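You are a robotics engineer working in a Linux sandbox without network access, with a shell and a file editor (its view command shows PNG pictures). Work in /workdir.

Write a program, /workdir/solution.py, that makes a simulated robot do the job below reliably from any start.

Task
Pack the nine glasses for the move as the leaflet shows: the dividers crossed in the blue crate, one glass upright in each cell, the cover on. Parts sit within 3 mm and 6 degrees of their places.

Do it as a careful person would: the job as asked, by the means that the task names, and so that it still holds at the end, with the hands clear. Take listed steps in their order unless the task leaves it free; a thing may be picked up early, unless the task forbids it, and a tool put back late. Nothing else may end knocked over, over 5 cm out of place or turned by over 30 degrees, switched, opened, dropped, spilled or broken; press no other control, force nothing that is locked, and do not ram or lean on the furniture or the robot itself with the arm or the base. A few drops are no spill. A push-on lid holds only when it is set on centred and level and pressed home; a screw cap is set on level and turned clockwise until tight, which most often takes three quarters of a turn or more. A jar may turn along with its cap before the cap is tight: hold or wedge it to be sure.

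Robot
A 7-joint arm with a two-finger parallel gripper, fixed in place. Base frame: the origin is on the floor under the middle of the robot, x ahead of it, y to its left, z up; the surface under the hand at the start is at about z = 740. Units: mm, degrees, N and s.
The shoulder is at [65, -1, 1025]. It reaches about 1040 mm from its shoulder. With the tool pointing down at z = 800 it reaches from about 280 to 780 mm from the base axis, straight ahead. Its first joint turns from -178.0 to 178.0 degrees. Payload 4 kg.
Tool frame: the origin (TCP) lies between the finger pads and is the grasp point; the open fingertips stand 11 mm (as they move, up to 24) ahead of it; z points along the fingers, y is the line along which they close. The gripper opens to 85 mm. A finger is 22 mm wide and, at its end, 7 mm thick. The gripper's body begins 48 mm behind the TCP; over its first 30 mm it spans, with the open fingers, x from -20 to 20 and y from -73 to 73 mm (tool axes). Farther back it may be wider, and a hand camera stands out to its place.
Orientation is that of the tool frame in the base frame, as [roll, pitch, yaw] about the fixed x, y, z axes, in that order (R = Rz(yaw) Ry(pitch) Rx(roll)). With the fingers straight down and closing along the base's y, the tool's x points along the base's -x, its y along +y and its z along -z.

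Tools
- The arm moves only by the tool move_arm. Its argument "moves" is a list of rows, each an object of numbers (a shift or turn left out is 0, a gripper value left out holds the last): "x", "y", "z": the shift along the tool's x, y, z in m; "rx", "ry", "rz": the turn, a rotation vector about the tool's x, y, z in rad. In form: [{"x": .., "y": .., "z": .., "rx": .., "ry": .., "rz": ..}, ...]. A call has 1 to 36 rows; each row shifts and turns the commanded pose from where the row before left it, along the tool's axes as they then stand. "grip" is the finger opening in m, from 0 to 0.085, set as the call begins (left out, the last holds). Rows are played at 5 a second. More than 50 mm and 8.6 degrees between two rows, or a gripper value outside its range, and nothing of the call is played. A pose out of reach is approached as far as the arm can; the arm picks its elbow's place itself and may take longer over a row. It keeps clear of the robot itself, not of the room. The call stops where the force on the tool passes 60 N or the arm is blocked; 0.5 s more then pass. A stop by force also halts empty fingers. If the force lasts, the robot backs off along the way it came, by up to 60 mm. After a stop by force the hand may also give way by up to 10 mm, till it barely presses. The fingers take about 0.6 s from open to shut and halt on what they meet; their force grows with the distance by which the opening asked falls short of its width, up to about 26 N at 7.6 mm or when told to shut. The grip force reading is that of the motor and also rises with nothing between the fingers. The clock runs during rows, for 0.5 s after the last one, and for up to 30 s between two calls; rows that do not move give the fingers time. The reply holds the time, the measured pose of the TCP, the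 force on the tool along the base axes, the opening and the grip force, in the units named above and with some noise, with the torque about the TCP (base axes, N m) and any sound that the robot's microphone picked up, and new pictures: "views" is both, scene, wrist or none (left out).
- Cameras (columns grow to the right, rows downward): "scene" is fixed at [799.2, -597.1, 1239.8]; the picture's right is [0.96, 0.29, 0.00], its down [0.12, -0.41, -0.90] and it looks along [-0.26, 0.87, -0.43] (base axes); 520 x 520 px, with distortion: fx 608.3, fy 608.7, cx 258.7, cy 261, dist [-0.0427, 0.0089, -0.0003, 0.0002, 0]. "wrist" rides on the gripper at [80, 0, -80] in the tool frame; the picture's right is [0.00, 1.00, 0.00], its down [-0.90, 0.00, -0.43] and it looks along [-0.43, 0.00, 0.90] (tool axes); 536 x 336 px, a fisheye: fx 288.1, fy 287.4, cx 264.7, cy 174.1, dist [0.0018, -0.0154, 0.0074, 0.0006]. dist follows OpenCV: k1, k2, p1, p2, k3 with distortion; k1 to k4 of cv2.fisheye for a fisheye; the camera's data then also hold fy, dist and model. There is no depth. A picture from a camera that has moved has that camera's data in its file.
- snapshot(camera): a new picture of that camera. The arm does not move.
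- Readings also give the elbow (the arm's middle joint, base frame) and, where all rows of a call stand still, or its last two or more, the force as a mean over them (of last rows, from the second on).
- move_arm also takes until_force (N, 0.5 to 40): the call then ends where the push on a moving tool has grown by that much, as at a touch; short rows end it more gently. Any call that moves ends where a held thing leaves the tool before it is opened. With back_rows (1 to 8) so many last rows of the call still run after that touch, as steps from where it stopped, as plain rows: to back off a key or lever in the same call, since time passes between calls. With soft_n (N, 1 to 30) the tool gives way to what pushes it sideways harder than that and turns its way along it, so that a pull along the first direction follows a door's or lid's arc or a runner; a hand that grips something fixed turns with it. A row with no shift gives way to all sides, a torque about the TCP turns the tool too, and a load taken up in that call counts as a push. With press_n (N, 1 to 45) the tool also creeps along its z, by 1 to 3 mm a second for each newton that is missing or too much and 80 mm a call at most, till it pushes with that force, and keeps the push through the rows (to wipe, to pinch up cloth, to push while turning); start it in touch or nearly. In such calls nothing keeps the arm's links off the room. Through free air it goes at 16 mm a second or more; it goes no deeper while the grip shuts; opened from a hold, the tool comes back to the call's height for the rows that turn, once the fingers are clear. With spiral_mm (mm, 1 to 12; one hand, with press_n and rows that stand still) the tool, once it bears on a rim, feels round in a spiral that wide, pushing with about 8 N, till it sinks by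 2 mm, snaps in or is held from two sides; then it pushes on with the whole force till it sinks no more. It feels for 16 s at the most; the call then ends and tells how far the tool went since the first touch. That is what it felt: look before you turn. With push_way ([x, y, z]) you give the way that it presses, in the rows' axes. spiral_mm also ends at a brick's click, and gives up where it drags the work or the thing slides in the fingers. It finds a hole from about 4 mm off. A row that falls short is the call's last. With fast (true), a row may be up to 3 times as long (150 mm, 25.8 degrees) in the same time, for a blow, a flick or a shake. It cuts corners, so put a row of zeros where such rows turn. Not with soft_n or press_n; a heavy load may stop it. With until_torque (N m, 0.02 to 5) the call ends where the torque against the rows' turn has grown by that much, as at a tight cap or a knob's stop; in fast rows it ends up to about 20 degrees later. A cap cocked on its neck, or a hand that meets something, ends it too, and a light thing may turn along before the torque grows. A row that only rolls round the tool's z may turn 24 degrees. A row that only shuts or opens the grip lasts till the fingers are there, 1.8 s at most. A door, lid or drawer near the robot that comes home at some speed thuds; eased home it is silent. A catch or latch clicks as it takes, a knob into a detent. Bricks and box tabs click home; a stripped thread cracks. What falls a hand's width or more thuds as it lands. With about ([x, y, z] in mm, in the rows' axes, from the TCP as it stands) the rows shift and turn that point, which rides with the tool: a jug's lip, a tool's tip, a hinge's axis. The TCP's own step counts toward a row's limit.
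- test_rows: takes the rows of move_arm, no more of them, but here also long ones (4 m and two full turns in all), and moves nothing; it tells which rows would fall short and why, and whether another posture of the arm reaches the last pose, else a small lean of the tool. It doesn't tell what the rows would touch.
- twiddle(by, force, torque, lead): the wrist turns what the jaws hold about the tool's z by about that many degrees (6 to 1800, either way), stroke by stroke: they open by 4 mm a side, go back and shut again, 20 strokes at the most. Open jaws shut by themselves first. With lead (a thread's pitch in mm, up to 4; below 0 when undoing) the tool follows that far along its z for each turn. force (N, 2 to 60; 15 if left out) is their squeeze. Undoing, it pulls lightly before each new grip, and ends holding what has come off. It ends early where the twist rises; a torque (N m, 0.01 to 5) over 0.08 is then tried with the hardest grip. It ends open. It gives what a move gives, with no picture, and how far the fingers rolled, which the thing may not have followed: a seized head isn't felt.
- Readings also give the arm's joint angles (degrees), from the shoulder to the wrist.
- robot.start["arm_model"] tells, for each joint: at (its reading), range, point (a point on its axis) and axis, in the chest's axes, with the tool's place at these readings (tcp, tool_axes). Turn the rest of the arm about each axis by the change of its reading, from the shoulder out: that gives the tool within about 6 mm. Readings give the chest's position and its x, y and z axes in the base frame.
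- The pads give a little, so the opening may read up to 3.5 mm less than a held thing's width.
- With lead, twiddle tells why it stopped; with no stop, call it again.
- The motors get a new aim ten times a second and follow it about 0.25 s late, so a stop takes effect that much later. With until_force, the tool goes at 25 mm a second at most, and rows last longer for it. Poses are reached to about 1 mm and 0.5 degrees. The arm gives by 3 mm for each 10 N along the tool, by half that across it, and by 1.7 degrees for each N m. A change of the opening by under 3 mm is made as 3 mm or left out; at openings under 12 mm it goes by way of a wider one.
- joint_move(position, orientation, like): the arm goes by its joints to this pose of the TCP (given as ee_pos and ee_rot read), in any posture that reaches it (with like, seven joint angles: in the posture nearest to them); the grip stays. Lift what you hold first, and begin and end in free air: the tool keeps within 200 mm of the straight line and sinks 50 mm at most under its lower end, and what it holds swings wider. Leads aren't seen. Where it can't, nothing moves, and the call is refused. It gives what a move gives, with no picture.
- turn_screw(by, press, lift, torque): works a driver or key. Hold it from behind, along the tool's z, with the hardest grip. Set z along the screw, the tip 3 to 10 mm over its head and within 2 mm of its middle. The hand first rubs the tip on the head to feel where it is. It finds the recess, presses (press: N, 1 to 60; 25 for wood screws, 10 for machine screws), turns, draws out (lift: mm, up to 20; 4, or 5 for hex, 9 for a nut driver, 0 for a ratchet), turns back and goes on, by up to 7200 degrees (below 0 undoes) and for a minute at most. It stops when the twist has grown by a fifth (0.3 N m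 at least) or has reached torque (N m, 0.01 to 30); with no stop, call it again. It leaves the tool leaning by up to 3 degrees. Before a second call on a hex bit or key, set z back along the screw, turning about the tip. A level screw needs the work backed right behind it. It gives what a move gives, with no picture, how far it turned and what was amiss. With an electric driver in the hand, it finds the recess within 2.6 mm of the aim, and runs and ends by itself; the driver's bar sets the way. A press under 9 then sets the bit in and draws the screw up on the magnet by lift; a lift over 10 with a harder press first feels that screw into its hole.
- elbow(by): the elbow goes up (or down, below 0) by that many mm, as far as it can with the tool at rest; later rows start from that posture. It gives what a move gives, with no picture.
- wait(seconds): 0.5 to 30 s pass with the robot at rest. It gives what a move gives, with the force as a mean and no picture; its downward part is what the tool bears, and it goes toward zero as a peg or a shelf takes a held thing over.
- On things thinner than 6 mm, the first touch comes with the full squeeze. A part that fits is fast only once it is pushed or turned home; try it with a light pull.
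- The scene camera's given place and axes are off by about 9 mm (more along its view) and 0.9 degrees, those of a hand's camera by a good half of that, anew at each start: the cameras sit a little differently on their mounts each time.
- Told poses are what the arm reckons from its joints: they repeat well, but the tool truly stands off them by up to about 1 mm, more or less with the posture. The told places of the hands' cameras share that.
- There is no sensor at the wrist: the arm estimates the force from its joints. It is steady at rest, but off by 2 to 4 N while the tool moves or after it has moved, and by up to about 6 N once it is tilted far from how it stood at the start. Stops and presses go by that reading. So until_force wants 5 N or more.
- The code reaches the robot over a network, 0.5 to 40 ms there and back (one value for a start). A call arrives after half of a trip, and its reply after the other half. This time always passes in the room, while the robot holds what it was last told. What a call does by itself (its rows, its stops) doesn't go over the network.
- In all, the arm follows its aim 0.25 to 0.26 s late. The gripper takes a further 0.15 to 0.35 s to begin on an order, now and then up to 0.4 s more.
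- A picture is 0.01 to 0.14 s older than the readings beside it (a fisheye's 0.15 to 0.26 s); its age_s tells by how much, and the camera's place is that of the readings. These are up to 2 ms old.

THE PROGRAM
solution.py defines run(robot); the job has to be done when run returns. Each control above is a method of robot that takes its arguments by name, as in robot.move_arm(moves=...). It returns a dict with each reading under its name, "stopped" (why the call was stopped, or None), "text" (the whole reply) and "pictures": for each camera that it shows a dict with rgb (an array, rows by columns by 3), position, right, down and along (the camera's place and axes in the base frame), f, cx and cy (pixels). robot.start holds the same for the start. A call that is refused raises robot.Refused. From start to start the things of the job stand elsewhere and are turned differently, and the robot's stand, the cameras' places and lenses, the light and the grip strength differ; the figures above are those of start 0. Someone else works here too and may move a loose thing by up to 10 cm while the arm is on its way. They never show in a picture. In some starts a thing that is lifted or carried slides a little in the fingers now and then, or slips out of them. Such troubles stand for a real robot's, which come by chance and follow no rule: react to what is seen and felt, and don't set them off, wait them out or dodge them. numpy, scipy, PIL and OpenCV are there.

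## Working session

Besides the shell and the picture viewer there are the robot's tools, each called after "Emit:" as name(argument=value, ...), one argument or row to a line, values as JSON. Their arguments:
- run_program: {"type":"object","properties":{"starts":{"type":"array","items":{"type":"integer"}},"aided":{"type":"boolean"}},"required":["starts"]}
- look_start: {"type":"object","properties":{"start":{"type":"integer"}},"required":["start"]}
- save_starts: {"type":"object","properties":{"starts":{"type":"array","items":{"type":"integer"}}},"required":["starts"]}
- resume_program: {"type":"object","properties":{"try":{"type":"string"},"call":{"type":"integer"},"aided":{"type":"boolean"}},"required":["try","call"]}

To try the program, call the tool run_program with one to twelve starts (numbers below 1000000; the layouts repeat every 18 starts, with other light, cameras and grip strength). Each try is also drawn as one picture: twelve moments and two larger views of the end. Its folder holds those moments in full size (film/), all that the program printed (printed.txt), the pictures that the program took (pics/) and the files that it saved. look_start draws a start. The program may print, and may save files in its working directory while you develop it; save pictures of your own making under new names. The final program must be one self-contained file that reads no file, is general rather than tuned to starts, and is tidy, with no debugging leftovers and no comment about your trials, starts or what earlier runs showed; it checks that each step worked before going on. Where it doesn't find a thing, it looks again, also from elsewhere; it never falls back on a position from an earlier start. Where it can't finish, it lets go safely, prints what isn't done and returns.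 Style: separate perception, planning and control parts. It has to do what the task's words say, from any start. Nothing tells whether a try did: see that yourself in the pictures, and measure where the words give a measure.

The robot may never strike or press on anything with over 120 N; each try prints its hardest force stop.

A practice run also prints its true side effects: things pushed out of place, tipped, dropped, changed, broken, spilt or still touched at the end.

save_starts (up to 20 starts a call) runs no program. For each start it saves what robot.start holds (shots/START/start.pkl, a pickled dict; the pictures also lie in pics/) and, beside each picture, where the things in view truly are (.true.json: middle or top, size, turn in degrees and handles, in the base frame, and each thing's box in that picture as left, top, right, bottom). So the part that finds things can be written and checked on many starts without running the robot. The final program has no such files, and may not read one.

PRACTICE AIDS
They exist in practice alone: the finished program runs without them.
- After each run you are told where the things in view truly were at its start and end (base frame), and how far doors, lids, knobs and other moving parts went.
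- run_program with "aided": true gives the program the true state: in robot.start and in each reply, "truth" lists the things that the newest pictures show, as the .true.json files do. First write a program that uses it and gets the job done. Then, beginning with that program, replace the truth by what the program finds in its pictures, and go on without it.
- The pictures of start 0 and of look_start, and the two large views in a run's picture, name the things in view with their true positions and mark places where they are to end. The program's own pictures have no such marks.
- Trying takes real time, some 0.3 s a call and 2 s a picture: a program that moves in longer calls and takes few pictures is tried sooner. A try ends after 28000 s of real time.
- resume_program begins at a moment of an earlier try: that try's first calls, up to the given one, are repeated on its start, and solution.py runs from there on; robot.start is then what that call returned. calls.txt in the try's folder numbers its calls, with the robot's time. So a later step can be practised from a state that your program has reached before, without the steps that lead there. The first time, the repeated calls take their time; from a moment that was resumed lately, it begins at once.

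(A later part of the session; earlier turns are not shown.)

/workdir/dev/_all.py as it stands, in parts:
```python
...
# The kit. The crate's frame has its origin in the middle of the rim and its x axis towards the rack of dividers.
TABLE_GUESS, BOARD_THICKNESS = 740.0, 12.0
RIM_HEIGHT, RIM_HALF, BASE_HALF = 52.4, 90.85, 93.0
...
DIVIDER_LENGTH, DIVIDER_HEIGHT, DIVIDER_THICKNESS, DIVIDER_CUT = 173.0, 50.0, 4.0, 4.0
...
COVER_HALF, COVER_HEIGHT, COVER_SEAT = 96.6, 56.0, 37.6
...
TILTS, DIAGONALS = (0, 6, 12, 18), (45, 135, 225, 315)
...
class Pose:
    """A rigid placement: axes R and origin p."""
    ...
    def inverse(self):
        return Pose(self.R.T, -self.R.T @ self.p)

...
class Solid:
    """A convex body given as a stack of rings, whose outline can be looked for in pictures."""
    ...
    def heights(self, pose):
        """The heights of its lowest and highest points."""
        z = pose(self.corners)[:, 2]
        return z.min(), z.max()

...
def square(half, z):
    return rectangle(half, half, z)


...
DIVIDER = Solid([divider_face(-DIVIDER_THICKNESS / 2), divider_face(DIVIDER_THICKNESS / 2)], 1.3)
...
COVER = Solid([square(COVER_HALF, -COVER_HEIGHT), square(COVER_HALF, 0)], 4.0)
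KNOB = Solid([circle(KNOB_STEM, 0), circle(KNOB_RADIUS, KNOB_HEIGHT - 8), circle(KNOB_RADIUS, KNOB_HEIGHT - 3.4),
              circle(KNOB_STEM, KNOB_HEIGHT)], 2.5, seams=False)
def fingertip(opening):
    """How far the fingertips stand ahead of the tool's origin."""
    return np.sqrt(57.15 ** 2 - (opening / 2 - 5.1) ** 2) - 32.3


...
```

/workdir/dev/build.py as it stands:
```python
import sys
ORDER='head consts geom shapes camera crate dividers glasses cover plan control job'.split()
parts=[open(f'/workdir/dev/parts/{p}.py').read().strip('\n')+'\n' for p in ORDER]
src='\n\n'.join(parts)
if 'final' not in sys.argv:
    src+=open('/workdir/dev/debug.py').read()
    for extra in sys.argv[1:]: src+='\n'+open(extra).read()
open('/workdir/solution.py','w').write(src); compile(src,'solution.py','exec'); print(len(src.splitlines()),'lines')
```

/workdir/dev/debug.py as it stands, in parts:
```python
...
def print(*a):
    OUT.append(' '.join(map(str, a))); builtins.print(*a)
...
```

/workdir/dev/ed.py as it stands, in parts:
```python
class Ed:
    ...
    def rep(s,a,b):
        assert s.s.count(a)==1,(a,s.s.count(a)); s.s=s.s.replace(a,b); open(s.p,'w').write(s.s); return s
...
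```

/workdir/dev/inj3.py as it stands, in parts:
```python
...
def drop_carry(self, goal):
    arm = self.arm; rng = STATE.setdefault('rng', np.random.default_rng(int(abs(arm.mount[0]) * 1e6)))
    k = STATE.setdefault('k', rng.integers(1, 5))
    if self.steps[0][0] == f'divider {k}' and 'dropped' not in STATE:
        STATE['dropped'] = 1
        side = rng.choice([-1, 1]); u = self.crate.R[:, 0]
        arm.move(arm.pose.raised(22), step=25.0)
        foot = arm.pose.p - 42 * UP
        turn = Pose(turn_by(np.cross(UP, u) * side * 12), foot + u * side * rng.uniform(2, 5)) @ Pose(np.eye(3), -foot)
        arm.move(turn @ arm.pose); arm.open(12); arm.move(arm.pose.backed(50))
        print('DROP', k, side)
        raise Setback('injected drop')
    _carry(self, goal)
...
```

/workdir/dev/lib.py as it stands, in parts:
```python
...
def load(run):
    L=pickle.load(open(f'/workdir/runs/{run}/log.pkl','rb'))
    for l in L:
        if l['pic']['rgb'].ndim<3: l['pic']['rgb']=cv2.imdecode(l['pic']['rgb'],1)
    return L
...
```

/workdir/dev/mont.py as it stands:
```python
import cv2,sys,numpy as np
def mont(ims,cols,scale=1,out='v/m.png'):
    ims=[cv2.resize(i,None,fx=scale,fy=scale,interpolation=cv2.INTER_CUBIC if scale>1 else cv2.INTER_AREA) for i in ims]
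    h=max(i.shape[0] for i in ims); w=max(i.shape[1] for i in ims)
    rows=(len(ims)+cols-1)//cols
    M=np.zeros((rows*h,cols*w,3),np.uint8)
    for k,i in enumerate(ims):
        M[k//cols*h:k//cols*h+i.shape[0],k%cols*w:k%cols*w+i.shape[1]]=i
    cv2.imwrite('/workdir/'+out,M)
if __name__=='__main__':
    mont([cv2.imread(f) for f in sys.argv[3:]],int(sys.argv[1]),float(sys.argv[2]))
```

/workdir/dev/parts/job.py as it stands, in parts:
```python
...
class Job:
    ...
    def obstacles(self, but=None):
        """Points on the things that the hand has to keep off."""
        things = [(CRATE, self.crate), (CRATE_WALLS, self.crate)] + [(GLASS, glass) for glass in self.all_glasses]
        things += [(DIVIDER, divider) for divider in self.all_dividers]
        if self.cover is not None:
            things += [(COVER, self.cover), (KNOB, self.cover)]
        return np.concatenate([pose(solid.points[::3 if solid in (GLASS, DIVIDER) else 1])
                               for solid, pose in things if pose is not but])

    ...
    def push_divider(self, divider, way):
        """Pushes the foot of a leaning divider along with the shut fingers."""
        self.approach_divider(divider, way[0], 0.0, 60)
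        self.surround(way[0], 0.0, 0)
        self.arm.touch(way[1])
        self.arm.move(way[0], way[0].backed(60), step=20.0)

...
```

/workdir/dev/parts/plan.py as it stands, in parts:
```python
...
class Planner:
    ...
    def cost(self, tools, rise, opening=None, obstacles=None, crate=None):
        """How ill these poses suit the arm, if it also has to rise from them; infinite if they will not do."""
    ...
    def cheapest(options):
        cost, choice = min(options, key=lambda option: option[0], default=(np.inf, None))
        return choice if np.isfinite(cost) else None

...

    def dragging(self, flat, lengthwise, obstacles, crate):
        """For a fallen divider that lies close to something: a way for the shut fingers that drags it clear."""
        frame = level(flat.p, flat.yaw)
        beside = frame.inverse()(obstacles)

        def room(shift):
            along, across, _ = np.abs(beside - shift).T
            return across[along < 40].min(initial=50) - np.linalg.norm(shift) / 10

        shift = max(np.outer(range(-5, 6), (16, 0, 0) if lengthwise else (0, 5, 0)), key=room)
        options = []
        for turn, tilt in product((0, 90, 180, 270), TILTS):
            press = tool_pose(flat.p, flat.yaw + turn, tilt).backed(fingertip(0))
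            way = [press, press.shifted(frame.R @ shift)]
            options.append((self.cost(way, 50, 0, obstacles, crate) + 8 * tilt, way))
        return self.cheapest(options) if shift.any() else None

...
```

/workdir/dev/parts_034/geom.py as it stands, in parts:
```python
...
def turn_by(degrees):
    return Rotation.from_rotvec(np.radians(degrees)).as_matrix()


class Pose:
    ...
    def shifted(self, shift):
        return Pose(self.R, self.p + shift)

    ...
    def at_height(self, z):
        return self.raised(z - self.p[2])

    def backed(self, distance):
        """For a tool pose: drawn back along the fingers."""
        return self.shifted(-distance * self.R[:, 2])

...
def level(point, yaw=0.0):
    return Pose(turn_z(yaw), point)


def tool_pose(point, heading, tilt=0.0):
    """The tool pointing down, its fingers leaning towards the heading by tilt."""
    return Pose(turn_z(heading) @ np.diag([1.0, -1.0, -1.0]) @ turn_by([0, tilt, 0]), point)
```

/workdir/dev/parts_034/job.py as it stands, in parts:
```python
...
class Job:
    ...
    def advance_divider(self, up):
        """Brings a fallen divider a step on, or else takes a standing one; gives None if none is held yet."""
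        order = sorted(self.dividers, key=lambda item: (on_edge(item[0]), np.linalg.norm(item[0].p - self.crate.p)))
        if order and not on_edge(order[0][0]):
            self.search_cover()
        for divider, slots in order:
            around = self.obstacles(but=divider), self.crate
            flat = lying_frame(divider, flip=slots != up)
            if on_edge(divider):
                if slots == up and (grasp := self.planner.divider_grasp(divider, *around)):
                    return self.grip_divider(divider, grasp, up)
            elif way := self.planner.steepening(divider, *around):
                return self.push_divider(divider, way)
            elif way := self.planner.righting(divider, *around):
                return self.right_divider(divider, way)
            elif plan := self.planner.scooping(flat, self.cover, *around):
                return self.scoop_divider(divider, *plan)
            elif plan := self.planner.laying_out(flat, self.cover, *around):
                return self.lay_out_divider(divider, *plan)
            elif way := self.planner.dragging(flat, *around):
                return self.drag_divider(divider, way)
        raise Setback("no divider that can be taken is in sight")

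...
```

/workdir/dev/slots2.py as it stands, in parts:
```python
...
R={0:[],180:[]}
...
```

```bash
cd /workdir/dev; sed -e "s/STATE.setdefault('k', rng.integers(1, 5))/4/" -e "s/side = rng.choice(\[-1, 1\])/side = 1/" inj3.py > inj3b.py; python build.py inj3b.py
```

```text
1876 lines
```

Emit:
run_program(
  starts=[92,94,95,96],
  aided=true,
)

```text
start 92: the program ran to its end; ended at 709 s after 355 calls; force stops 0; side effects: none; picture: runs/037_start92/film.png
truly, at the start (base frame, mm): card divider middle [610.0, 104.0, 777.0], turned 45.0 degrees; card divider middle [632.0, 82.0, 777.0], turned 45.0 degrees; card divider middle [654.0, 60.0, 777.0], turned 45.0 degrees; card divider middle [676.0, 38.0, 777.0], turned 45.0 degrees; juice glass middle [191.0, 361.0, 791.0], turned -45.0 degrees; juice glass middle [243.0, 405.0, 791.0], turned -32.0 degrees; juice glass middle [254.0, 613.0, 764.0], turned -137.0 degrees; juice glass middle [248.0, 288.0, 791.0], turned 132.0 degrees; juice glass middle [310.0, 361.0, 791.0], turned -45.0 degrees; juice glass middle [369.0, 420.0, 791.0], turned -45.0 degrees; juice glass middle [217.0, 574.0, 764.0], turned 37.0 degrees; juice glass middle [122.0, 491.0, 764.0], turned 40.0 degrees; juice glass middle [428.0, 361.0, 791.0], turned -45.0 degrees; crate cover middle [718.0, -117.0, 794.0], turned -147.0 degrees
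truly, at the end (base frame, mm): card divider middle [531.0, 228.0, 782.0], turned -45.0 degrees; card divider middle [488.0, 185.0, 782.0], turned -45.0 degrees; card divider middle [530.0, 185.0, 782.0], turned 45.0 degrees; card divider middle [694.0, 18.0, 764.0], turned 31.0 degrees; juice glass middle [191.0, 361.0, 791.0], turned -45.0 degrees; juice glass middle [243.0, 405.0, 791.0], turned -32.0 degrees; juice glass middle [254.0, 613.0, 764.0], turned -137.0 degrees; juice glass middle [248.0, 288.0, 791.0], turned 132.0 degrees; juice glass middle [310.0, 361.0, 791.0], turned -45.0 degrees; juice glass middle [369.0, 420.0, 791.0], turned -45.0 degrees; juice glass middle [217.0, 574.0, 764.0], turned 37.0 degrees; juice glass middle [122.0, 491.0, 764.0], turned 40.0 degrees; juice glass middle [428.0, 361.0, 791.0], turned -45.0 degrees; crate cover middle [718.0, -117.0, 794.0], turned -147.0 degrees; black work board middle [534.0, 180.0, 754.0], turned -45.0 degrees; glass crate middle [509.0, 206.0, 779.0], turned -45.0 degrees
DROP 4 1
divider 4: injected drop
  found [([261.0, -2.0, -22.0], 57, False)] truth []
  found [([267.0, -5.0, -41.0], 84, True)] truth [([267.0, -4.0, -41.0], 33.0, 90)]
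divider 4: the fingers met something on their way to the part
  found [([268.0, -4.0, -41.0], 84, True)] truth [([267.0, -4.0, -41.0], 33.0, 90)]
divider 4: the fingers met something on their way to the part
  found [([267.0, -3.0, -41.0], 84, True)] truth [([267.0, -3.0, -41.0], 33.0, 90)]
divider 4: the fingers met something on their way to the part
  found [([267.0, -4.0, -41.0], 84, True)] truth [([267.0, -4.0, -41.0], 33.0, 90)]
divider 4: the fingers met something on their way to the part
  found [([267.0, -4.0, -41.0], 84, True)] truth [([267.0, -3.0, -41.0], 33.0, 90)]
  found [([267.0, -4.0, -41.0], 84, True)] truth [([266.0, -3.0, -41.0], 32.0, 90)]
  found [([266.0, -4.0, -41.0], 84, True)] truth [([265.0, -3.0, -41.0], 32.0, 90)]
  found [([264.0, -3.0, -41.0], 84, True)] truth [([264.0, -3.0, -41.0], 31.0, 90)]
  found [([264.0, -3.0, -41.0], 84, True)] truth [([263.0, -3.0, -41.0], 31.0, 90)]
  found [([264.0, -3.0, -41.0], 84, True)] truth [([263.0, -3.0, -41.0], 31.0, 90)]
divider 4: the divider does not come to stand
  found [([264.0, -3.0, -41.0], 84, False)] truth [([263.0, -4.0, -41.0], 31.0, 90)]
  found [([263.0, -3.0, -41.0], 84, False)] truth [([262.0, -3.0, -41.0], 31.0, 90)]
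Not done: divider 4, glass 1, glass 2, glass 3, glass 4, glass 5, glass 6, glass 7, glass 8, glass 9, checking the cells, the cover
elbow [-310. -517.  400.] time 708.6 j7 139.2 pics 120

start 94: the program ran to its end; ended at 703 s after 338 calls; force stops 0; side effects: none; picture: runs/037_start94/film.png
truly, at the start (base frame, mm): card divider middle [539.0, 175.0, 777.0], turned 45.0 degrees; card divider middle [561.0, 153.0, 777.0], turned 45.0 degrees; card divider middle [583.0, 131.0, 777.0], turned 45.0 degrees; card divider middle [605.0, 109.0, 777.0], turned 45.0 degrees; juice glass middle [95.0, 480.0, 791.0], turned -55.0 degrees; juice glass middle [216.0, 513.0, 791.0], turned -31.0 degrees; juice glass middle [181.0, 678.0, 764.0], turned 41.0 degrees; juice glass middle [180.0, 372.0, 791.0], turned -45.0 degrees; juice glass middle [239.0, 431.0, 791.0], turned -45.0 degrees; juice glass middle [298.0, 491.0, 791.0], turned -45.0 degrees; juice glass middle [230.0, 287.0, 791.0], turned -102.0 degrees; juice glass middle [274.0, 220.0, 791.0], turned -133.0 degrees; juice glass middle [358.0, 431.0, 791.0], turned -45.0 degrees; crate cover middle [745.0, 20.0, 794.0], turned 54.0 degrees; glass crate middle [438.0, 276.0, 779.0], turned -45.0 degrees; black work board middle [463.0, 251.0, 754.0], turned -45.0 degrees
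truly, at the end (base frame, mm): card divider middle [459.0, 297.0, 782.0], turned -45.0 degrees; card divider middle [417.0, 255.0, 782.0], turned -45.0 degrees; card divider middle [459.0, 255.0, 782.0], turned 45.0 degrees; card divider middle [628.0, 86.0, 763.0], turned 50.0 degrees; juice glass middle [95.0, 480.0, 791.0], turned -55.0 degrees; juice glass middle [216.0, 514.0, 791.0], turned -31.0 degrees; juice glass middle [181.0, 678.0, 764.0], turned 41.0 degrees; juice glass middle [179.0, 372.0, 791.0], turned -45.0 degrees; juice glass middle [239.0, 431.0, 791.0], turned -45.0 degrees; juice glass middle [298.0, 491.0, 791.0], turned -45.0 degrees; juice glass middle [230.0, 287.0, 791.0], turned -102.0 degrees; juice glass middle [274.0, 220.0, 791.0], turned -133.0 degrees; juice glass middle [358.0, 432.0, 791.0], turned -45.0 degrees; crate cover middle [745.0, 20.0, 794.0], turned 54.0 degrees; black work board middle [463.0, 251.0, 754.0], turned -45.0 degrees; glass crate middle [438.0, 276.0, 779.0], turned -45.0 degrees
divider 1: the part slipped out of the fingers
  found [([141.0, -1.0, -27.0], 1, True)] truth []
DROP 4 1
divider 4: injected drop
  found [([269.0, -1.0, -41.0], 69, True)] truth [([269.0, -2.0, -41.0], 47.0, 72)]
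  found [([270.0, -1.0, -41.0], 70, True)] truth [([270.0, -1.0, -41.0], 49.0, 73)]
  found [([269.0, -1.0, -41.0], 70, True)] truth [([270.0, -1.0, -41.0], 49.0, 73)]
  found [([269.0, -1.0, -41.0], 70, True)] truth [([269.0, -1.0, -41.0], 49.0, 73)]
  found [([268.0, -1.0, -40.0], 70, True)] truth [([269.0, -1.0, -41.0], 50.0, 73)]
  found [([268.0, -1.0, -40.0], 70, True)] truth [([269.0, -1.0, -41.0], 50.0, 73)]
divider 4: the divider does not come to stand
  found [([270.0, -1.0, -40.0], 70, True)] truth [([270.0, -1.0, -41.0], 50.0, 73)]
  found [([269.0, -1.0, -40.0], 70, True)] truth [([270.0, -1.0, -41.0], 50.0, 73)]
  found [([269.0, -1.0, -41.0], 81, True)] truth [([270.0, -1.0, -41.0], 50.0, 85)]
  found [([269.0, -1.0, -40.0], 81, False)] truth [([269.0, -1.0, -41.0], 50.0, 85)]
  found [([268.0, -0.0, -41.0], 82, True)] truth [([269.0, -1.0, -41.0], 50.0, 85)]
  found [([268.0, -1.0, -40.0], 81, True)] truth [([269.0, -1.0, -41.0], 50.0, 85)]
Not done: divider 4, glass 1, glass 2, glass 3, glass 4, glass 5, glass 6, glass 7, glass 8, glass 9, checking the cells, the cover
elbow [-262. -540.  453.] time 703.0 j7 133.0 pics 109

start 95: the program ran to its end; ended at 445 s after 245 calls; force stops 0; side effects: none; picture: runs/037_start95/film.png
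truly, at the start (base frame, mm): card divider middle [504.0, 210.0, 777.0], turned 45.0 degrees; card divider middle [526.0, 188.0, 777.0], turned 45.0 degrees; card divider middle [548.0, 166.0, 777.0], turned 45.0 degrees; card divider middle [570.0, 144.0, 777.0], turned 45.0 degrees; juice glass middle [62.0, 464.0, 791.0], turned 146.0 degrees; juice glass middle [122.0, 548.0, 791.0], turned -128.0 degrees; juice glass middle [204.0, 585.0, 791.0], turned -45.0 degrees; juice glass middle [134.0, 382.0, 791.0], turned -55.0 degrees; juice glass middle [195.0, 448.0, 791.0], turned -81.0 degrees; juice glass middle [263.0, 526.0, 791.0], turned -45.0 degrees; juice glass middle [215.0, 262.0, 791.0], turned 92.0 degrees; juice glass middle [281.0, 199.0, 791.0], turned -134.0 degrees; juice glass middle [322.0, 467.0, 791.0], turned -45.0 degrees; crate cover middle [684.0, 36.0, 794.0], turned 73.0 degrees; glass crate middle [403.0, 311.0, 779.0], turned -45.0 degrees; black work board middle [428.0, 286.0, 754.0], turned -45.0 degrees
truly, at the end (base frame, mm): card divider middle [424.0, 332.0, 782.0], turned -45.0 degrees; card divider middle [382.0, 290.0, 782.0], turned -45.0 degrees; card divider middle [424.0, 290.0, 782.0], turned 45.0 degrees; card divider middle [381.0, 332.0, 782.0], turned -135.0 degrees; juice glass middle [62.0, 464.0, 791.0], turned 146.0 degrees; juice glass middle [122.0, 548.0, 791.0], turned -128.0 degrees; juice glass middle [204.0, 585.0, 791.0], turned -45.0 degrees; juice glass middle [134.0, 382.0, 791.0], turned -55.0 degrees; juice glass middle [195.0, 448.0, 791.0], turned -81.0 degrees; juice glass middle [263.0, 526.0, 791.0], turned -45.0 degrees; juice glass middle [215.0, 262.0, 791.0], turned 92.0 degrees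; juice glass middle [281.0, 199.0, 791.0], turned -134.0 degrees; juice glass middle [322.0, 467.0, 791.0], turned -45.0 degrees; crate cover middle [685.0, 35.0, 794.0], turned 73.0 degrees; glass crate middle [403.0, 311.0, 779.0], turned -45.0 degrees; black work board middle [428.0, 286.0, 754.0], turned -45.0 degrees
DROP 4 1
divider 4: injected drop
  found [([251.0, -0.0, -14.0], 26, False)] truth [([252.0, 0.0, -13.0], 47.0, 155)]
  found [([257.0, -2.0, -19.0], 16, False)] truth [([258.0, -1.0, -18.0], 49.0, 163)]
  found [([232.0, -5.0, -34.0], 89, False)] truth [([233.0, -5.0, -34.0], 58.0, 90)]
  found [([312.0, -39.0, 7.0], 89, False)] truth [([312.0, -39.0, 8.0], 73.0, 90)]
dividers [([0.0, 30.0, -22.0], -45.0, 0), ([0.0, -30.0, -22.0], -45.0, 0), ([30.0, -0.0, -22.0], 45.0, 180), ([-30.0, -1.0, -22.0], -135.0, 180)]
Not done: glass 1
elbow [-258. -549.  437.] time 444.7 j7 136.2 pics 62

start 96: the program ran to its end; ended at 308 s after 179 calls; force stops 0; side effects: none; picture: runs/037_start96/film.png
truly, at the start (base frame, mm): card divider middle [610.0, 175.0, 777.0], turned 45.0 degrees; card divider middle [632.0, 153.0, 777.0], turned 45.0 degrees; card divider middle [654.0, 131.0, 777.0], turned 45.0 degrees; card divider middle [676.0, 109.0, 777.0], turned 45.0 degrees; juice glass middle [158.0, 474.0, 791.0], turned 165.0 degrees; juice glass middle [250.0, 491.0, 791.0], turned -45.0 degrees; juice glass middle [310.0, 550.0, 791.0], turned -45.0 degrees; juice glass middle [209.0, 397.0, 791.0], turned 170.0 degrees; juice glass middle [310.0, 431.0, 791.0], turned -45.0 degrees; juice glass middle [369.0, 491.0, 791.0], turned -45.0 degrees; juice glass middle [355.0, 347.0, 791.0], turned -100.0 degrees; juice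 glass middle [191.0, 629.0, 764.0], turned -141.0 degrees; juice glass middle [428.0, 431.0, 791.0], turned -45.0 degrees; crate cover middle [764.0, -48.0, 794.0], turned 80.0 degrees; glass crate middle [509.0, 276.0, 779.0], turned -45.0 degrees; black work board middle [534.0, 251.0, 754.0], turned -45.0 degrees
truly, at the end (base frame, mm): card divider middle [530.0, 297.0, 782.0], turned -45.0 degrees; card divider middle [488.0, 255.0, 782.0], turned -45.0 degrees; card divider middle [530.0, 254.0, 782.0], turned 45.0 degrees; card divider middle [489.0, 297.0, 782.0], turned 45.0 degrees; juice glass middle [158.0, 474.0, 791.0], turned 165.0 degrees; juice glass middle [250.0, 491.0, 791.0], turned -45.0 degrees; juice glass middle [310.0, 550.0, 791.0], turned -45.0 degrees; juice glass middle [209.0, 397.0, 791.0], turned 170.0 degrees; juice glass middle [310.0, 431.0, 791.0], turned -45.0 degrees; juice glass middle [369.0, 491.0, 791.0], turned -45.0 degrees; juice glass middle [355.0, 347.0, 791.0], turned -100.0 degrees; juice glass middle [191.0, 629.0, 764.0], turned -141.0 degrees; juice glass middle [428.0, 431.0, 791.0], turned -45.0 degrees; crate cover middle [764.0, -48.0, 794.0], turned 80.0 degrees; glass crate middle [509.0, 276.0, 779.0], turned -45.0 degrees; black work board middle [534.0, 251.0, 754.0], turned -45.0 degrees
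DROP 4 1
divider 4: injected drop
  found [([253.0, -1.0, -22.0], 51, False)] truth []
  found [([235.0, -1.0, -27.0], 0, False)] truth []
dividers [([0.0, 31.0, -23.0], -45.0, 0), ([-0.0, -28.0, -23.0], -45.0, 0), ([30.0, 1.0, -23.0], 45.0, 180), ([-29.0, 2.0, -23.0], 45.0, 180)]
Not done: glass 1
elbow [-228. -513.  401.] time 308.5 j7 122.0 pics 47
```

```bash
cd /workdir/dev; grep -n "call.* t=.*\(drag\|lay_out\|push\)\|found\|divider 4:" ../runs/037_start92/out.txt | cut -c1-200 | sed -e 's/set_divider.fetch_divider.advance_divider.//' | head -40; echo;  grep -n "call.* t=.*\(drag\|lay_out\|push\)\|found\|divider 4:" ../runs/037_start94/out.txt | cut -c1-200 | sed -e 's/set_divider.fetch_divider.advance_divider.//'| head -30; grep -l drag_divider ../runs/*/out.txt; cat > t.py <<'E'
from lib import *
ims=[]
for run in ('037_start92','037_start94'):
    L=load(run)
    ids=[i for i,l in enumerate(L) if 'drag_divider' in l['tag']]
    print(ids)
    for i in (ids[0]-3,ids[0],ids[1]):
        ims.append(np.ascontiguousarray(L[i]['pic']['rgb'][...,::-1]))
mont(ims,3,1.0)
E
python t.py
```

```text
55:divider 4: injected drop
63:  found [([261.0, -2.0, -22.0], 57, False)] truth []
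69:    call 153 t=269.1 push_divider/surround p=[670.3, 50.6, 788.9] F=[-0.4, 0.3, 0.7] op=0.0 stop=None 
70:    call 154 t=271.4 push_divider p=[692.2, 22.2, 790.2] F=[0.4, 0.5, -0.3] op=0.0 stop=None 
74:  found [([267.0, -5.0, -41.0], 84, True)] truth [([267.0, -4.0, -41.0], 33.0, 90)]
81:    call 170 t=307.9 lay_out_divider/surround_flat/surround p=[704.9, 15.1, 830.6] F=[2.1, -0.3, 1.6] op=58.5 stop=stopped in row 4: the force on the tool 
82:divider 4: the fingers met something on their way to the part
90:  found [([268.0, -4.0, -41.0], 84, True)] truth [([267.0, -4.0, -41.0], 33.0, 90)]
97:    call 192 t=347.3 lay_out_divider/surround_flat/surround p=[704.1, 16.6, 830.2] F=[1.3, -0.8, 1.8] op=58.5 stop=stopped in row 4: the force on the tool 
98:divider 4: the fingers met something on their way to the part
106:  found [([267.0, -3.0, -41.0], 84, True)] truth [([267.0, -3.0, -41.0], 33.0, 90)]
113:    call 213 t=387.1 lay_out_divider/surround_flat/surround p=[705.0, 14.8, 831.0] F=[1.9, 1.5, 1.1] op=58.5 stop=stopped in row 4: the force on the tool 
114:divider 4: the fingers met something on their way to the part
122:  found [([267.0, -4.0, -41.0], 84, True)] truth [([267.0, -4.0, -41.0], 33.0, 90)]
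129:    call 234 t=425.7 lay_out_divider/surround_flat/surround p=[704.2, 15.9, 830.4] F=[2.7, -1.7, 0.2] op=58.5 stop=stopped in row 4: the force on the tool
130:divider 4: the fingers met something on their way to the part
138:  found [([267.0, -4.0, -41.0], 84, True)] truth [([267.0, -3.0, -41.0], 33.0, 90)]
144:    call 254 t=466.7 drag_divider p=[695.6, 16.2, 790.8] F=[0.7, -0.6, 1.1] op=0.0 stop=stopped in row 11: the force on the tool changed by as much  
148:  found [([267.0, -4.0, -41.0], 84, True)] truth [([266.0, -3.0, -41.0], 32.0, 90)]
154:    call 270 t=505.5 drag_divider p=[695.0, 16.7, 790.7] F=[2.2, -0.7, -0.3] op=0.0 stop=stopped in row 11: the force on the tool changed by as much  
158:  found [([266.0, -4.0, -41.0], 84, True)] truth [([265.0, -3.0, -41.0], 32.0, 90)]
164:    call 286 t=545.7 drag_divider p=[695.0, 17.3, 791.0] F=[1.6, 0.0, 0.4] op=0.0 stop=stopped in row 11: the force on the tool changed by as much  
168:  found [([264.0, -3.0, -41.0], 84, True)] truth [([264.0, -3.0, -41.0], 31.0, 90)]
174:    call 302 t=589.1 drag_divider p=[693.4, 18.0, 790.9] F=[1.4, -1.6, 0.2] op=0.0 stop=stopped in row 11: the force on the tool changed by as much  
178:  found [([264.0, -3.0, -41.0], 84, True)] truth [([263.0, -3.0, -41.0], 31.0, 90)]
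184:    call 318 t=631.0 drag_divider p=[694.8, 17.5, 790.0] F=[-0.8, -0.2, 0.7] op=0.0 stop=stopped in row 11: the force on the tool changed by as much  
188:  found [([264.0, -3.0, -41.0], 84, True)] truth [([263.0, -3.0, -41.0], 31.0, 90)]
189:divider 4: the divider does not come to stand
198:  found [([264.0, -3.0, -41.0], 84, False)] truth [([263.0, -4.0, -41.0], 31.0, 90)]
204:    call 346 t=693.4 drag_divider p=[693.8, 16.7, 789.9] F=[1.0, -1.7, 2.3] op=0.0 stop=stopped in row 11: the force on the tool changed by as much  
208:  found [([263.0, -3.0, -41.0], 84, False)] truth [([262.0, -3.0, -41.0], 31.0, 90)]

36:  found [([141.0, -1.0, -27.0], 1, True)] truth []
69:divider 4: injected drop
77:  found [([269.0, -1.0, -41.0], 69, True)] truth [([269.0, -2.0, -41.0], 47.0, 72)]
83:    call 173 t=305.5 drag_divider p=[628.7, 84.9, 792.0] F=[-1.3, 1.0, 0.9] op=0.0 stop=stopped in row 10: the force on the tool changed by as much  
87:  found [([270.0, -1.0, -41.0], 70, True)] truth [([270.0, -1.0, -41.0], 49.0, 73)]
93:    call 189 t=345.9 drag_divider p=[629.7, 84.2, 789.7] F=[-0.1, 1.4, 0.9] op=0.0 stop=stopped in row 11: the force on the tool changed by as much  
97:  found [([269.0, -1.0, -41.0], 70, True)] truth [([270.0, -1.0, -41.0], 49.0, 73)]
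103:    call 205 t=386.9 drag_divider p=[629.8, 84.9, 789.8] F=[-0.6, 0.5, 1.1] op=0.0 stop=stopped in row 11: the force on the tool changed by as much  
107:  found [([269.0, -1.0, -41.0], 70, True)] truth [([269.0, -1.0, -41.0], 49.0, 73)]
113:    call 221 t=426.3 drag_divider p=[628.5, 85.2, 789.6] F=[0.1, 1.0, 1.2] op=0.0 stop=stopped in row 11: the force on the tool changed by as much  
117:  found [([268.0, -1.0, -40.0], 70, True)] truth [([269.0, -1.0, -41.0], 50.0, 73)]
123:    call 237 t=466.4 drag_divider p=[628.1, 85.4, 789.9] F=[-1.3, 1.1, 1.6] op=0.0 stop=stopped in row 11: the force on the tool changed by as much  
127:  found [([268.0, -1.0, -40.0], 70, True)] truth [([269.0, -1.0, -41.0], 50.0, 73)]
128:divider 4: the divider does not come to stand
137:  found [([270.0, -1.0, -40.0], 70, True)] truth [([270.0, -1.0, -41.0], 50.0, 73)]
143:    call 265 t=528.5 drag_divider p=[627.8, 85.3, 789.7] F=[-0.2, 2.1, 1.3] op=0.0 stop=stopped in row 11: the force on the tool changed by as much  
147:  found [([269.0, -1.0, -40.0], 70, True)] truth [([270.0, -1.0, -41.0], 50.0, 73)]
153:    call 281 t=569.4 drag_divider p=[627.2, 84.7, 789.8] F=[-1.0, 1.2, 0.6] op=0.0 stop=stopped in row 11: the force on the tool changed by as much  
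157:  found [([269.0, -1.0, -41.0], 81, True)] truth [([270.0, -1.0, -41.0], 50.0, 85)]
163:    call 297 t=609.3 drag_divider p=[627.9, 85.3, 789.7] F=[-1.1, 1.3, 2.3] op=0.0 stop=stopped in row 11: the force on the tool changed by as much  
167:  found [([269.0, -1.0, -40.0], 81, False)] truth [([269.0, -1.0, -41.0], 50.0, 85)]
173:    call 313 t=649.8 drag_divider p=[627.3, 86.6, 789.6] F=[-1.4, 1.3, 2.5] op=0.0 stop=stopped in row 10: the force on the tool changed by as much  
177:  found [([268.0, -0.0, -41.0], 82, True)] truth [([269.0, -1.0, -41.0], 50.0, 85)]
183:    call 329 t=689.2 drag_divider p=[627.9, 86.7, 789.8] F=[0.2, 0.8, 2.4] op=0.0 stop=stopped in row 11: the force on the tool changed by as much  
187:  found [([268.0, -1.0, -40.0], 81, True)] truth [([269.0, -1.0, -41.0], 50.0, 85)]
../runs/016_start41/out.txt
../runs/016_start49/out.txt
../runs/017_start39/out.txt
../runs/020_start40/out.txt
../runs/021_start41/out.txt
../runs/021_start45/out.txt
../runs/021_start47/out.txt
../runs/035_start92/out.txt
../runs/037_start92/out.txt
../runs/037_start94/out.txt
../runs/037_start95/out.txt
[80, 86, 92, 98, 104, 116]
[45, 51, 57, 63, 69, 81, 87, 93, 99, 105]
```

View /workdir/v/m.png

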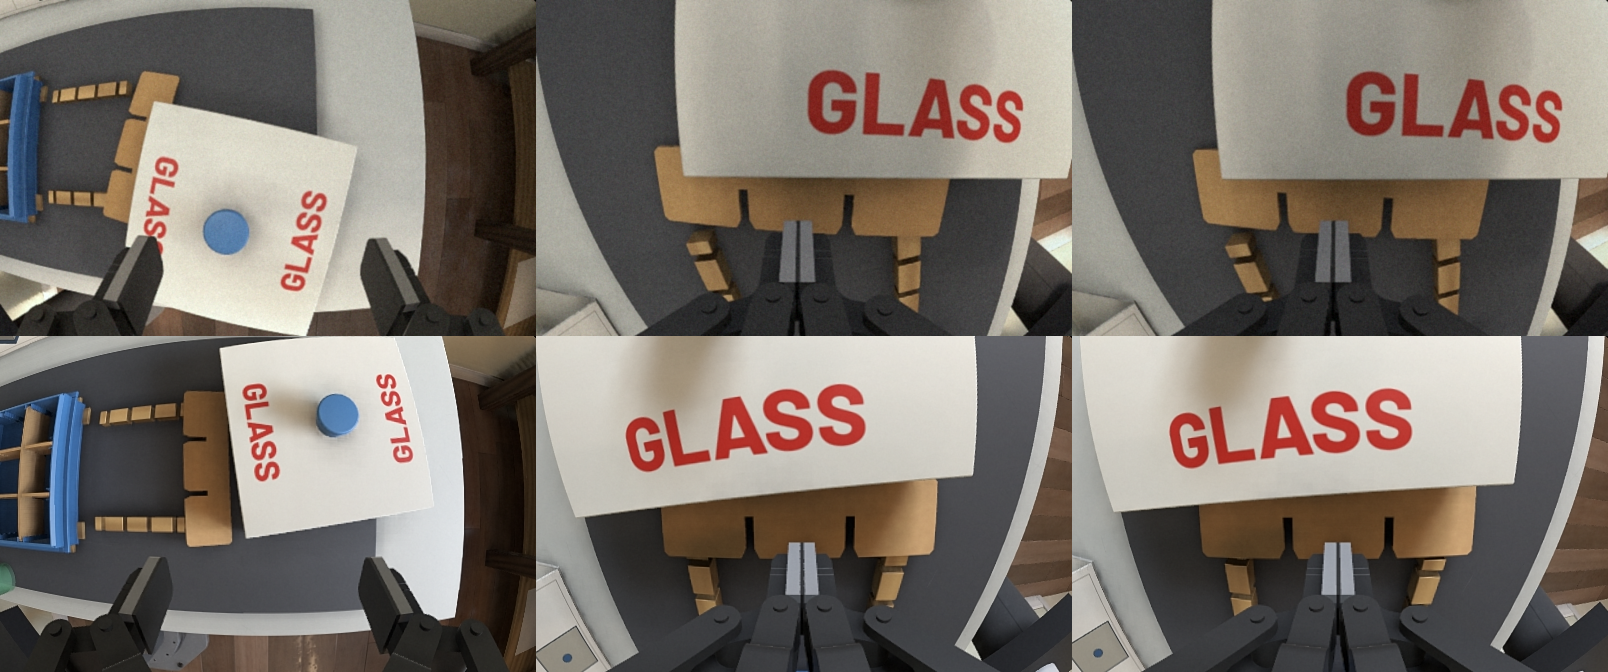

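```bash
cd /workdir/dev; cat parts/shapes.py parts/dividers.py; python - <<'E'
from lib import *
L=load('037_start94'); l=L[45]; c=Pose(*l['crate']).inverse()
seen=set()
for l in L:
  for t in l['truth']:
    if t['name'] not in seen and 'juice' not in t['name']: seen.add(t['name']); print(t['name'],c(t['centre']),t['yaw'],t.get('size'))
E
cat inj6.py
```

```text
# --------------------------------------------------------------------------------------
# Shapes of the parts and of the hand
# --------------------------------------------------------------------------------------

class Solid:
    """A convex body given as a stack of rings, whose outline can be looked for in pictures."""

    def __init__(self, rings, spacing, seams=True):
        rings = np.array(rings, float)
        self.corners = rings.reshape(-1, 3)
        self.middle = self.corners.mean(axis=0)
        after = np.roll(rings, -1, axis=1)
        sides = unit(np.cross(after[:-1] - rings[:-1], rings[1:] - rings[:-1]))
        sides *= np.sign(np.sum(sides * (rings[:-1] - self.middle), axis=-1, keepdims=True))
        cap = np.broadcast_to(unit(rings[-1].mean(axis=0) - rings[0].mean(axis=0)), sides[:1].shape)
        faces = np.concatenate([-cap, sides, cap])
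        edges = [(rings, after, faces[:-1], faces[1:])]
        if seams:
            edges.append((rings[:-1], rings[1:], sides, np.roll(sides, 1, axis=1)))
        samples = []
        for group in edges:
            for a, b, left, right in zip(*(part.reshape(-1, 3) for part in group)):
                length = np.linalg.norm(b - a)
                count = max(1, int(round(length / spacing)))
                samples += [(a + (b - a) * (k + 0.5) / count, (b - a) / length, left, right) for k in range(count)]
        self.points, self.tangents, self.left, self.right = np.array(samples).transpose(1, 0, 2)

    def heights(self, pose):
        """The heights of its lowest and highest points."""
        z = pose(self.corners)[:, 2]
        return z.min(), z.max()

    def outline(self, eye):
        """Points of the outline as seen from eye, with their tangents and outward directions."""
        sight = unit(self.points - eye)
        on = np.sum(sight * self.left, axis=1) * np.sum(sight * self.right, axis=1) < 0
        on &= np.abs(np.sum(sight * self.tangents, axis=1)) < 0.95
        outward = unit(np.cross(self.tangents[on], sight[on]))
        outward *= np.sign(np.sum(outward * (self.points[on] - self.middle), axis=1, keepdims=True))
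        return self.points[on], self.tangents[on], outward


def rectangle(x, y, z):
    return [(x, y, z), (-x, y, z), (-x, -y, z), (x, -y, z)]


def square(half, z):
    return rectangle(half, half, z)


def circle(radius, z, count=48):
    angles = np.linspace(0, 2 * np.pi, count, endpoint=False)
    return np.column_stack([radius * np.cos(angles), radius * np.sin(angles), np.full(count, float(z))])


def divider_face(y):
    x, z, cut = DIVIDER_LENGTH / 2, DIVIDER_HEIGHT / 2, DIVIDER_CUT
    half = [(x - cut, -z), (x, cut - z), (x, z - cut), (x - cut, z)]
    return [(side * a, y, side * b) for side in (1, -1) for a, b in half]


CRATE = Solid([square(BASE_HALF, -RIM_HEIGHT), square(LEDGE_HALF, -LEDGE_DEPTH - 6),
               square(LEDGE_HALF, -LEDGE_DEPTH), square(RIM_HALF, 0)], 4.0, seams=False)
CRATE_WALLS = Solid([square(RIM_HALF, -depth) for depth in range(45, 0, -7)], 8.0, seams=False)
DIVIDER = Solid([divider_face(-DIVIDER_THICKNESS / 2), divider_face(DIVIDER_THICKNESS / 2)], 1.3)
DIVIDER_TOP = Solid([rectangle(DIVIDER_LENGTH / 2 - 2, DIVIDER_THICKNESS / 2, DIVIDER_HEIGHT / 2 - depth)
                     for depth in (2.3, 2)], 1.3, seams=False)
GLASS = Solid([circle(GLASS_FOOT, -GLASS_HEIGHT / 2), circle(GLASS_RADIUS, GLASS_HEIGHT / 2)], 2.5)
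GLASS_RIM = Solid([circle(GLASS_RADIUS, GLASS_HEIGHT / 2 - depth) for depth in (0.3, 0)], 2.5, seams=False)
COVER = Solid([square(COVER_HALF, -COVER_HEIGHT), square(COVER_HALF, 0)], 4.0)
KNOB = Solid([circle(KNOB_STEM, 0), circle(KNOB_RADIUS, KNOB_HEIGHT - 8), circle(KNOB_RADIUS, KNOB_HEIGHT - 3.4),
              circle(KNOB_STEM, KNOB_HEIGHT)], 2.5, seams=False)


def fingertip(opening):
    """How far the fingertips stand ahead of the tool's origin."""
    return np.sqrt(57.15 ** 2 - (opening / 2 - 5.1) ** 2) - 32.3


def hand_boxes(opening):
    """The hand as boxes (low corner, high corner) in the tool's frame; the fingers come first."""
    half, tip = opening / 2, fingertip(opening)
    right = np.array([[(-11, half, tip - 37), (11, half + 7, tip)],
                      [(-13.5, half, tip - 50), (13.5, half + 16, tip - 32)],
                      [(-19.5, half, tip - 62), (19.5, half + 24, tip - 41)],
                      [(-19.5, half / 2, -50), (19.5, half + 31, tip - 52)]])
    left = np.where([False, True, False], -right[:, ::-1], right)
    body = [[(-20, -half - 31, -80), (20, half + 31, -48)], [(-46, -46, -310), (46, 46, -80)],
            [(-65, -20, -105), (-20, 20, -55)], [(40, -20, -110), (100, 20, -66)],
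            [(40, -48, -165), (92, 48, -130)]]
    return np.concatenate([right, left, body])
# --------------------------------------------------------------------------------------
# Perception: the dividers
# --------------------------------------------------------------------------------------

def on_edge(divider):
    return abs(divider.R[2, 1]) < 0.14


def find_dividers(views, crate):
    """The dividers that stand on edge beside the crate, square to it."""
    top = crate.p[2] - RIM_HEIGHT + DIVIDER_HEIGHT
    found = []
    for yaw in (crate.yaw, crate.yaw + 90):
        points = grid(level(crate.p, yaw).at_height(top), 400, 400, 1.0)
        brown = agreed([view.read(view.brown, points) for view in views])
        strip, end = cv2.blur(brown, (int(DIVIDER_LENGTH), 3)), cv2.blur(brown, (20, 3))
        beside = np.maximum(np.roll(strip, 6, axis=0), np.roll(strip, -6, axis=0))
        beyond = np.maximum(np.roll(end, 100, axis=1), np.roll(end, -100, axis=1))
        score = strip - np.maximum(beside, beyond)
        while score.max() > 12:
            row, column = np.unravel_index(score.argmax(), score.shape)
            found.append((score.max(), level(points[row, column], yaw).raised(-DIVIDER_HEIGHT / 2)))
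            score[max(row - 12, 0):row + 13, max(column - 150, 0):column + 151] = 0
    best = max((score for score, _ in found), default=0)
    return [pose for score, pose in found if score > 0.45 * best and not over_crate(pose.p, crate)]


def find_stray_divider(views, near, others, board):
    """A divider in any attitude near a point: the one that best accounts for the brown that the others leave."""
    face = np.array(list(product(np.linspace(-84, 84, 9), [0], np.linspace(-23, 23, 4))))
    bodies = [other(DIVIDER.points * [1.02, 1.6, 1.04]) for other in others]
    gains = []
    for view in views:
        brown = np.clip(view.share("brown") / 0.2 - 0.75, 0, 1) * (view.share("green") > -0.2)
        gains.append(ndimage.gaussian_filter(brown * np.where(view.covered(bodies), 2.4, 3.0) - 2, 1.0))

    def cost(axes, middles):
        points = face @ axes.transpose(0, 2, 1) + middles[:, None]
        facing = [0.5 + np.abs(np.sum(axes[..., 1] * unit(middles - view.camera.p), axis=1)) for view in views]
        gain = [sample(image, view.project(points)).mean(axis=1) for view, image in zip(views, gains)]
        return -np.mean(np.multiply(facing, gain), axis=0)

    best = search_pose(DIVIDER, cost, near, 100, (board - 12, board + 58), [(-90, 90), (-25, 25), (-100, 100)])
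    fit = Fit(views, [(DIVIDER, "brown")], best, (3, 3, 3, 5, 3, 3), (6, 3, 2))
    known = any(np.all(np.abs(other.inverse()(fit.pose(face))[:, 1:]) < (5, 36)) for other in others)
    return fit.pose.raised(LOOKS_LOWER) if fit.match > 0.5 and not known else None


def slots_up(views, divider, dimmed=0.62):
    """Whether the top edge of a divider is notched: at the places of its slots, its brown is dimmed to this share."""
    along = np.arange(-75.0, 75.1, 0.5)
    points = divider(np.outer(along, [1, 0, 0]) + (DIVIDER_HEIGHT / 2 - 8 * abs(divider.R[2, 1])) * UP)
    edge = agreed([view.read(view.brown, points) for view in views], least=1)
    dips = [edge[np.abs(along - slot) < 6].min() for slot in (-CELL_PITCH / 2, CELL_PITCH / 2)]
    return bool(np.mean(dips) < dimmed * np.median(edge))


def fit_divider(views, guess):
    """Fits a divider whose height is known."""
    return Fit(views, [(DIVIDER, "brown")], guess, (3, 2, 0, 0, 0, 1.5), (12, 5, 2))


def fit_flat_divider(views, guess):
    return Fit(views, [(DIVIDER, "brown")], guess, (3, 0.5, 3, 0, 2, 0), (12, 5, 2))


def fit_divider_top(views, guess):
    """Fits the top edge of a divider, with its height and slope, to views from two sides."""
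    return Fit(views, [(DIVIDER_TOP, "brown")], guess, (0, 2, 4, 0, 3, 2), (8, 4, 2))
card divider [141.42  -0.78 -27.21] 45.0 [174.0, 4.0, 50.0]
crate cover [396.73  35.   -10.21] 54.0 [194.0, 194.0, 84.0]
glass crate [ -1.42  -0.62 -25.21] -45.0 [200.0, 200.0, 55.0]
black work board [ 33.94  -0.66 -50.21] -45.0 [860.0, 340.0, 28.0]
FIX = {20: (1, 0.18), 23: (3, 0.41)}
_carry = Job.carry
def div_truth(job): return [(job.crate.inverse()(t['centre']).round().tolist(), t['yaw'], t['tilt']) for t in STATE['truth'] if 'divider' in t['name']]
def drop_carry(self, goal):
    arm = self.arm; rng = STATE.setdefault('rng', np.random.default_rng(int(abs(arm.mount[0]) * 1e6)))
    k = STATE.setdefault('k', FIX.get(int(self.crate.p[0] // 20), (rng.integers(1, 5),))[0])
    if self.steps[0][0] == f'divider {k}' and 'dropped' not in STATE:
        STATE['dropped'] = 1
        side = rng.choice([-1, 1]); u = self.crate.R[:, 0]
        up = arm.pose.raised(self.origin[2]); arm.move(up, step=25.0); f = FIX.get(int(self.crate.p[0] // 20), (0, rng.uniform(0.15, 1)))[1]; g = goal.at_height(up.p[2])
        arm.move(tool_pose(up.p + f * (g.p - up.p), up.heading + f * (self.planner.wrist_turn(g) - self.planner.wrist_turn(up) + self.planner.bearing(g.p) - self.planner.bearing(up.p)))); side = round(f, 2)
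        arm.open(12); arm.move(arm.pose.backed(50))
        print('DROP', k, side)
        raise Setback('injected drop')
    _carry(self, goal)
Job.carry = drop_carry
_rec = Job.search_divider
def spy_rec(self):
    _rec(self); ci = self.crate.inverse()
    print('  found', [(ci(d.p).round().tolist(), round(np.degrees(np.arcsin(abs(d.R[2, 1])))), s) for d, s in self.dividers][-1:], 'truth', [t for t in div_truth(self) if t[0][2] not in range(-28, -20)])
    STATE['ns'] = STATE.get('ns', 0) + 1
    if STATE['ns'] > 12: raise GiveUp()
Job.search_divider = spy_rec
_pack = Job.pack_glass
def stop_pack(self, cell):
    self.check_crate(); print('dividers', div_truth(self)); self.steps = self.steps[:1]; raise GiveUp()
Job.pack_glass = stop_pack
```

```bash
cd /workdir/dev; cp parts_034/plan.py parts_034/job.py parts/; cat > e1.py <<'E'
from ed import Ed
p=Ed('plan')
p.rep('    def dragging(self','''    def shoving(self, flat, obstacles, crate):
        """For a fallen divider that is down on the board in a gap: a way for the shut fingers that pushes it out."""
        board = crate.p[2] - RIM_HEIGHT
        if flat.R[2, 2] < 0.85 or DIVIDER.heights(flat @ Pose(turn_by([90, 0, 0]), np.zeros(3)))[0] > board + 6:
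            return None
        frame = level(flat.p, flat.yaw).at_height(board + 2)
        along, across, _ = frame.inverse()(obstacles).T
        options = []
        for side, length, turn, tilt in product((1, -1), range(40, 181, 20), (90, 270), TILTS):
            room = np.abs(across[np.abs(along - side * length) < 40]).min(initial=50)
            if room > 45 and abs(crate.inverse()(frame([side * length, 0, 0]))[1]) < BOARD_HALF - 25:
                behind = tool_pose(frame([-side * (DIVIDER_LENGTH / 2 + 18), 0, 0]), flat.yaw + turn, tilt)
                way = [behind.backed(fingertip(0)).shifted(side * run * frame.R[:, 0]) for run in (0, length + 11)]
                options.append((self.cost(way, 50, 0, obstacles, crate) + 8 * tilt + length, way))
        return self.cheapest(options)

    def dragging(self''')
j=Ed('job')
j.rep('''            elif way := self.planner.dragging(flat, *around):
''','''            elif way := self.planner.shoving(flat, *around):
                return self.push_divider(divider, way)
            elif way := self.planner.dragging(flat, *around):
''')
j.rep('"""Pushes the foot of a leaning divider along with the shut fingers."""','"""Pushes a divider along with the shut fingers."""')
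j.rep("things += [(COVER, self.cover), (KNOB, self.cover)]","things += [(COVER, self.cover), (COVER_CORE, self.cover), (KNOB, self.cover)]")
Ed('shapes').rep("KNOB = Solid(","COVER_CORE = Solid([square(COVER_HALF + 10 - depth, -depth) for depth in range(46, 15, -6)], 8.0, seams=False)\nKNOB = Solid(")
Ed('consts').rep("TABLE_GUESS, BOARD_THICKNESS = 740.0, 12.0","TABLE_GUESS, BOARD_THICKNESS, BOARD_HALF = 740.0, 12.0, 170.0")
E
python e1.py; python build.py inj3b.py; cat parts/geom.py; grep -n "def search_pose" -A28 parts/camera.py
```

```text
1888 lines
# --------------------------------------------------------------------------------------
# Geometry
# --------------------------------------------------------------------------------------

UP = np.array([0.0, 0.0, 1.0])


def wrap(angle, period=360.0):
    return (angle + period / 2) % period - period / 2


def angle_of(vector):
    return np.degrees(np.arctan2(vector[1], vector[0]))


def unit(vector):
    return vector / np.linalg.norm(vector, axis=-1, keepdims=True)


def direction(angle):
    return turn_z(angle)[:, 0]


def turn_z(angle):
    c, s = np.cos(np.radians(angle)), np.sin(np.radians(angle))
    return np.array([[c, -s, 0], [s, c, 0], [0, 0, 1.0]])


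def turn_by(degrees):
    return Rotation.from_rotvec(np.radians(degrees)).as_matrix()


class Pose:
    """A rigid placement: axes R and origin p."""

    def __init__(self, R, p):
        self.R, self.p = np.array(R, float), np.array(p, float)

    def __matmul__(self, other):
        return Pose(self.R @ other.R, self.R @ other.p + self.p)

    def __call__(self, points):
        return np.asarray(points, float) @ self.R.T + self.p

    def inverse(self):
        return Pose(self.R.T, -self.R.T @ self.p)

    def shifted(self, shift):
        return Pose(self.R, self.p + shift)

    def raised(self, rise):
        return self.shifted(rise * UP)

    def at_height(self, z):
        return self.raised(z - self.p[2])

    def backed(self, distance):
        """For a tool pose: drawn back along the fingers."""
        return self.shifted(-distance * self.R[:, 2])

    def nudged(self, change):
        """Shifted by change[:3] along, and turned by change[3:] about, its own axes."""
        return self @ Pose(turn_by(change[3:]), change[:3])

    @property
    def angle(self):
        return np.degrees(Rotation.from_matrix(self.R).magnitude())

    @property
    def yaw(self):
        return angle_of(self.R[:, 0])

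    @property
    def heading(self):
        """For a tool pose: the side on which the hand's camera stands."""
        return angle_of([self.R[0, 0] - self.R[1, 1], self.R[1, 0] + self.R[0, 1]])

    @property
    def lean(self):
        """For a tool pose: the turn that takes the fingers from straight down to where they point."""
        return Rotation.from_matrix(self.R @ tool_pose(self.p, self.heading).R.T).as_rotvec(degrees=True)


def level(point, yaw=0.0):
    return Pose(turn_z(yaw), point)


def tool_pose(point, heading, tilt=0.0):
    """The tool pointing down, its fingers leaning towards the heading by tilt."""
    return Pose(turn_z(heading) @ np.diag([1.0, -1.0, -1.0]) @ turn_by([0, tilt, 0]), point)
192:def search_pose(solid, cost, near, radius, lowest, angles):
193-    """The pose of a solid near a point that costs least; cost takes many axes and middles at once.
194-
195-    radius (whole mm) also sets how many poses are tried; lowest bounds the height of the solid's lowest corner,
196-    and angles its yaw, pitch and roll.
197-    """
198-    def placed(values):
199-        axes = Rotation.from_euler("ZYX", values[3:].T, degrees=True).as_matrix()
200-        return axes, values[:3].T - (axes[:, 2] @ solid.corners.T).min(axis=1, keepdims=True) * UP
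201-
202-    bounds = [(x - radius, x + radius) for x in near[:2]] + [lowest, *angles]
203-    best = differential_evolution(lambda values: cost(*placed(values)), bounds, strategy="rand1bin", maxiter=250,
204-                                  popsize=radius, tol=0, polish=False, mutation=(0.3, 0.7), recombination=0.9,
205-                                  updating="deferred", vectorized=True)
206-    axes, middles = placed(best.x[:, None])
207-    return Pose(axes[0], middles[0])
```

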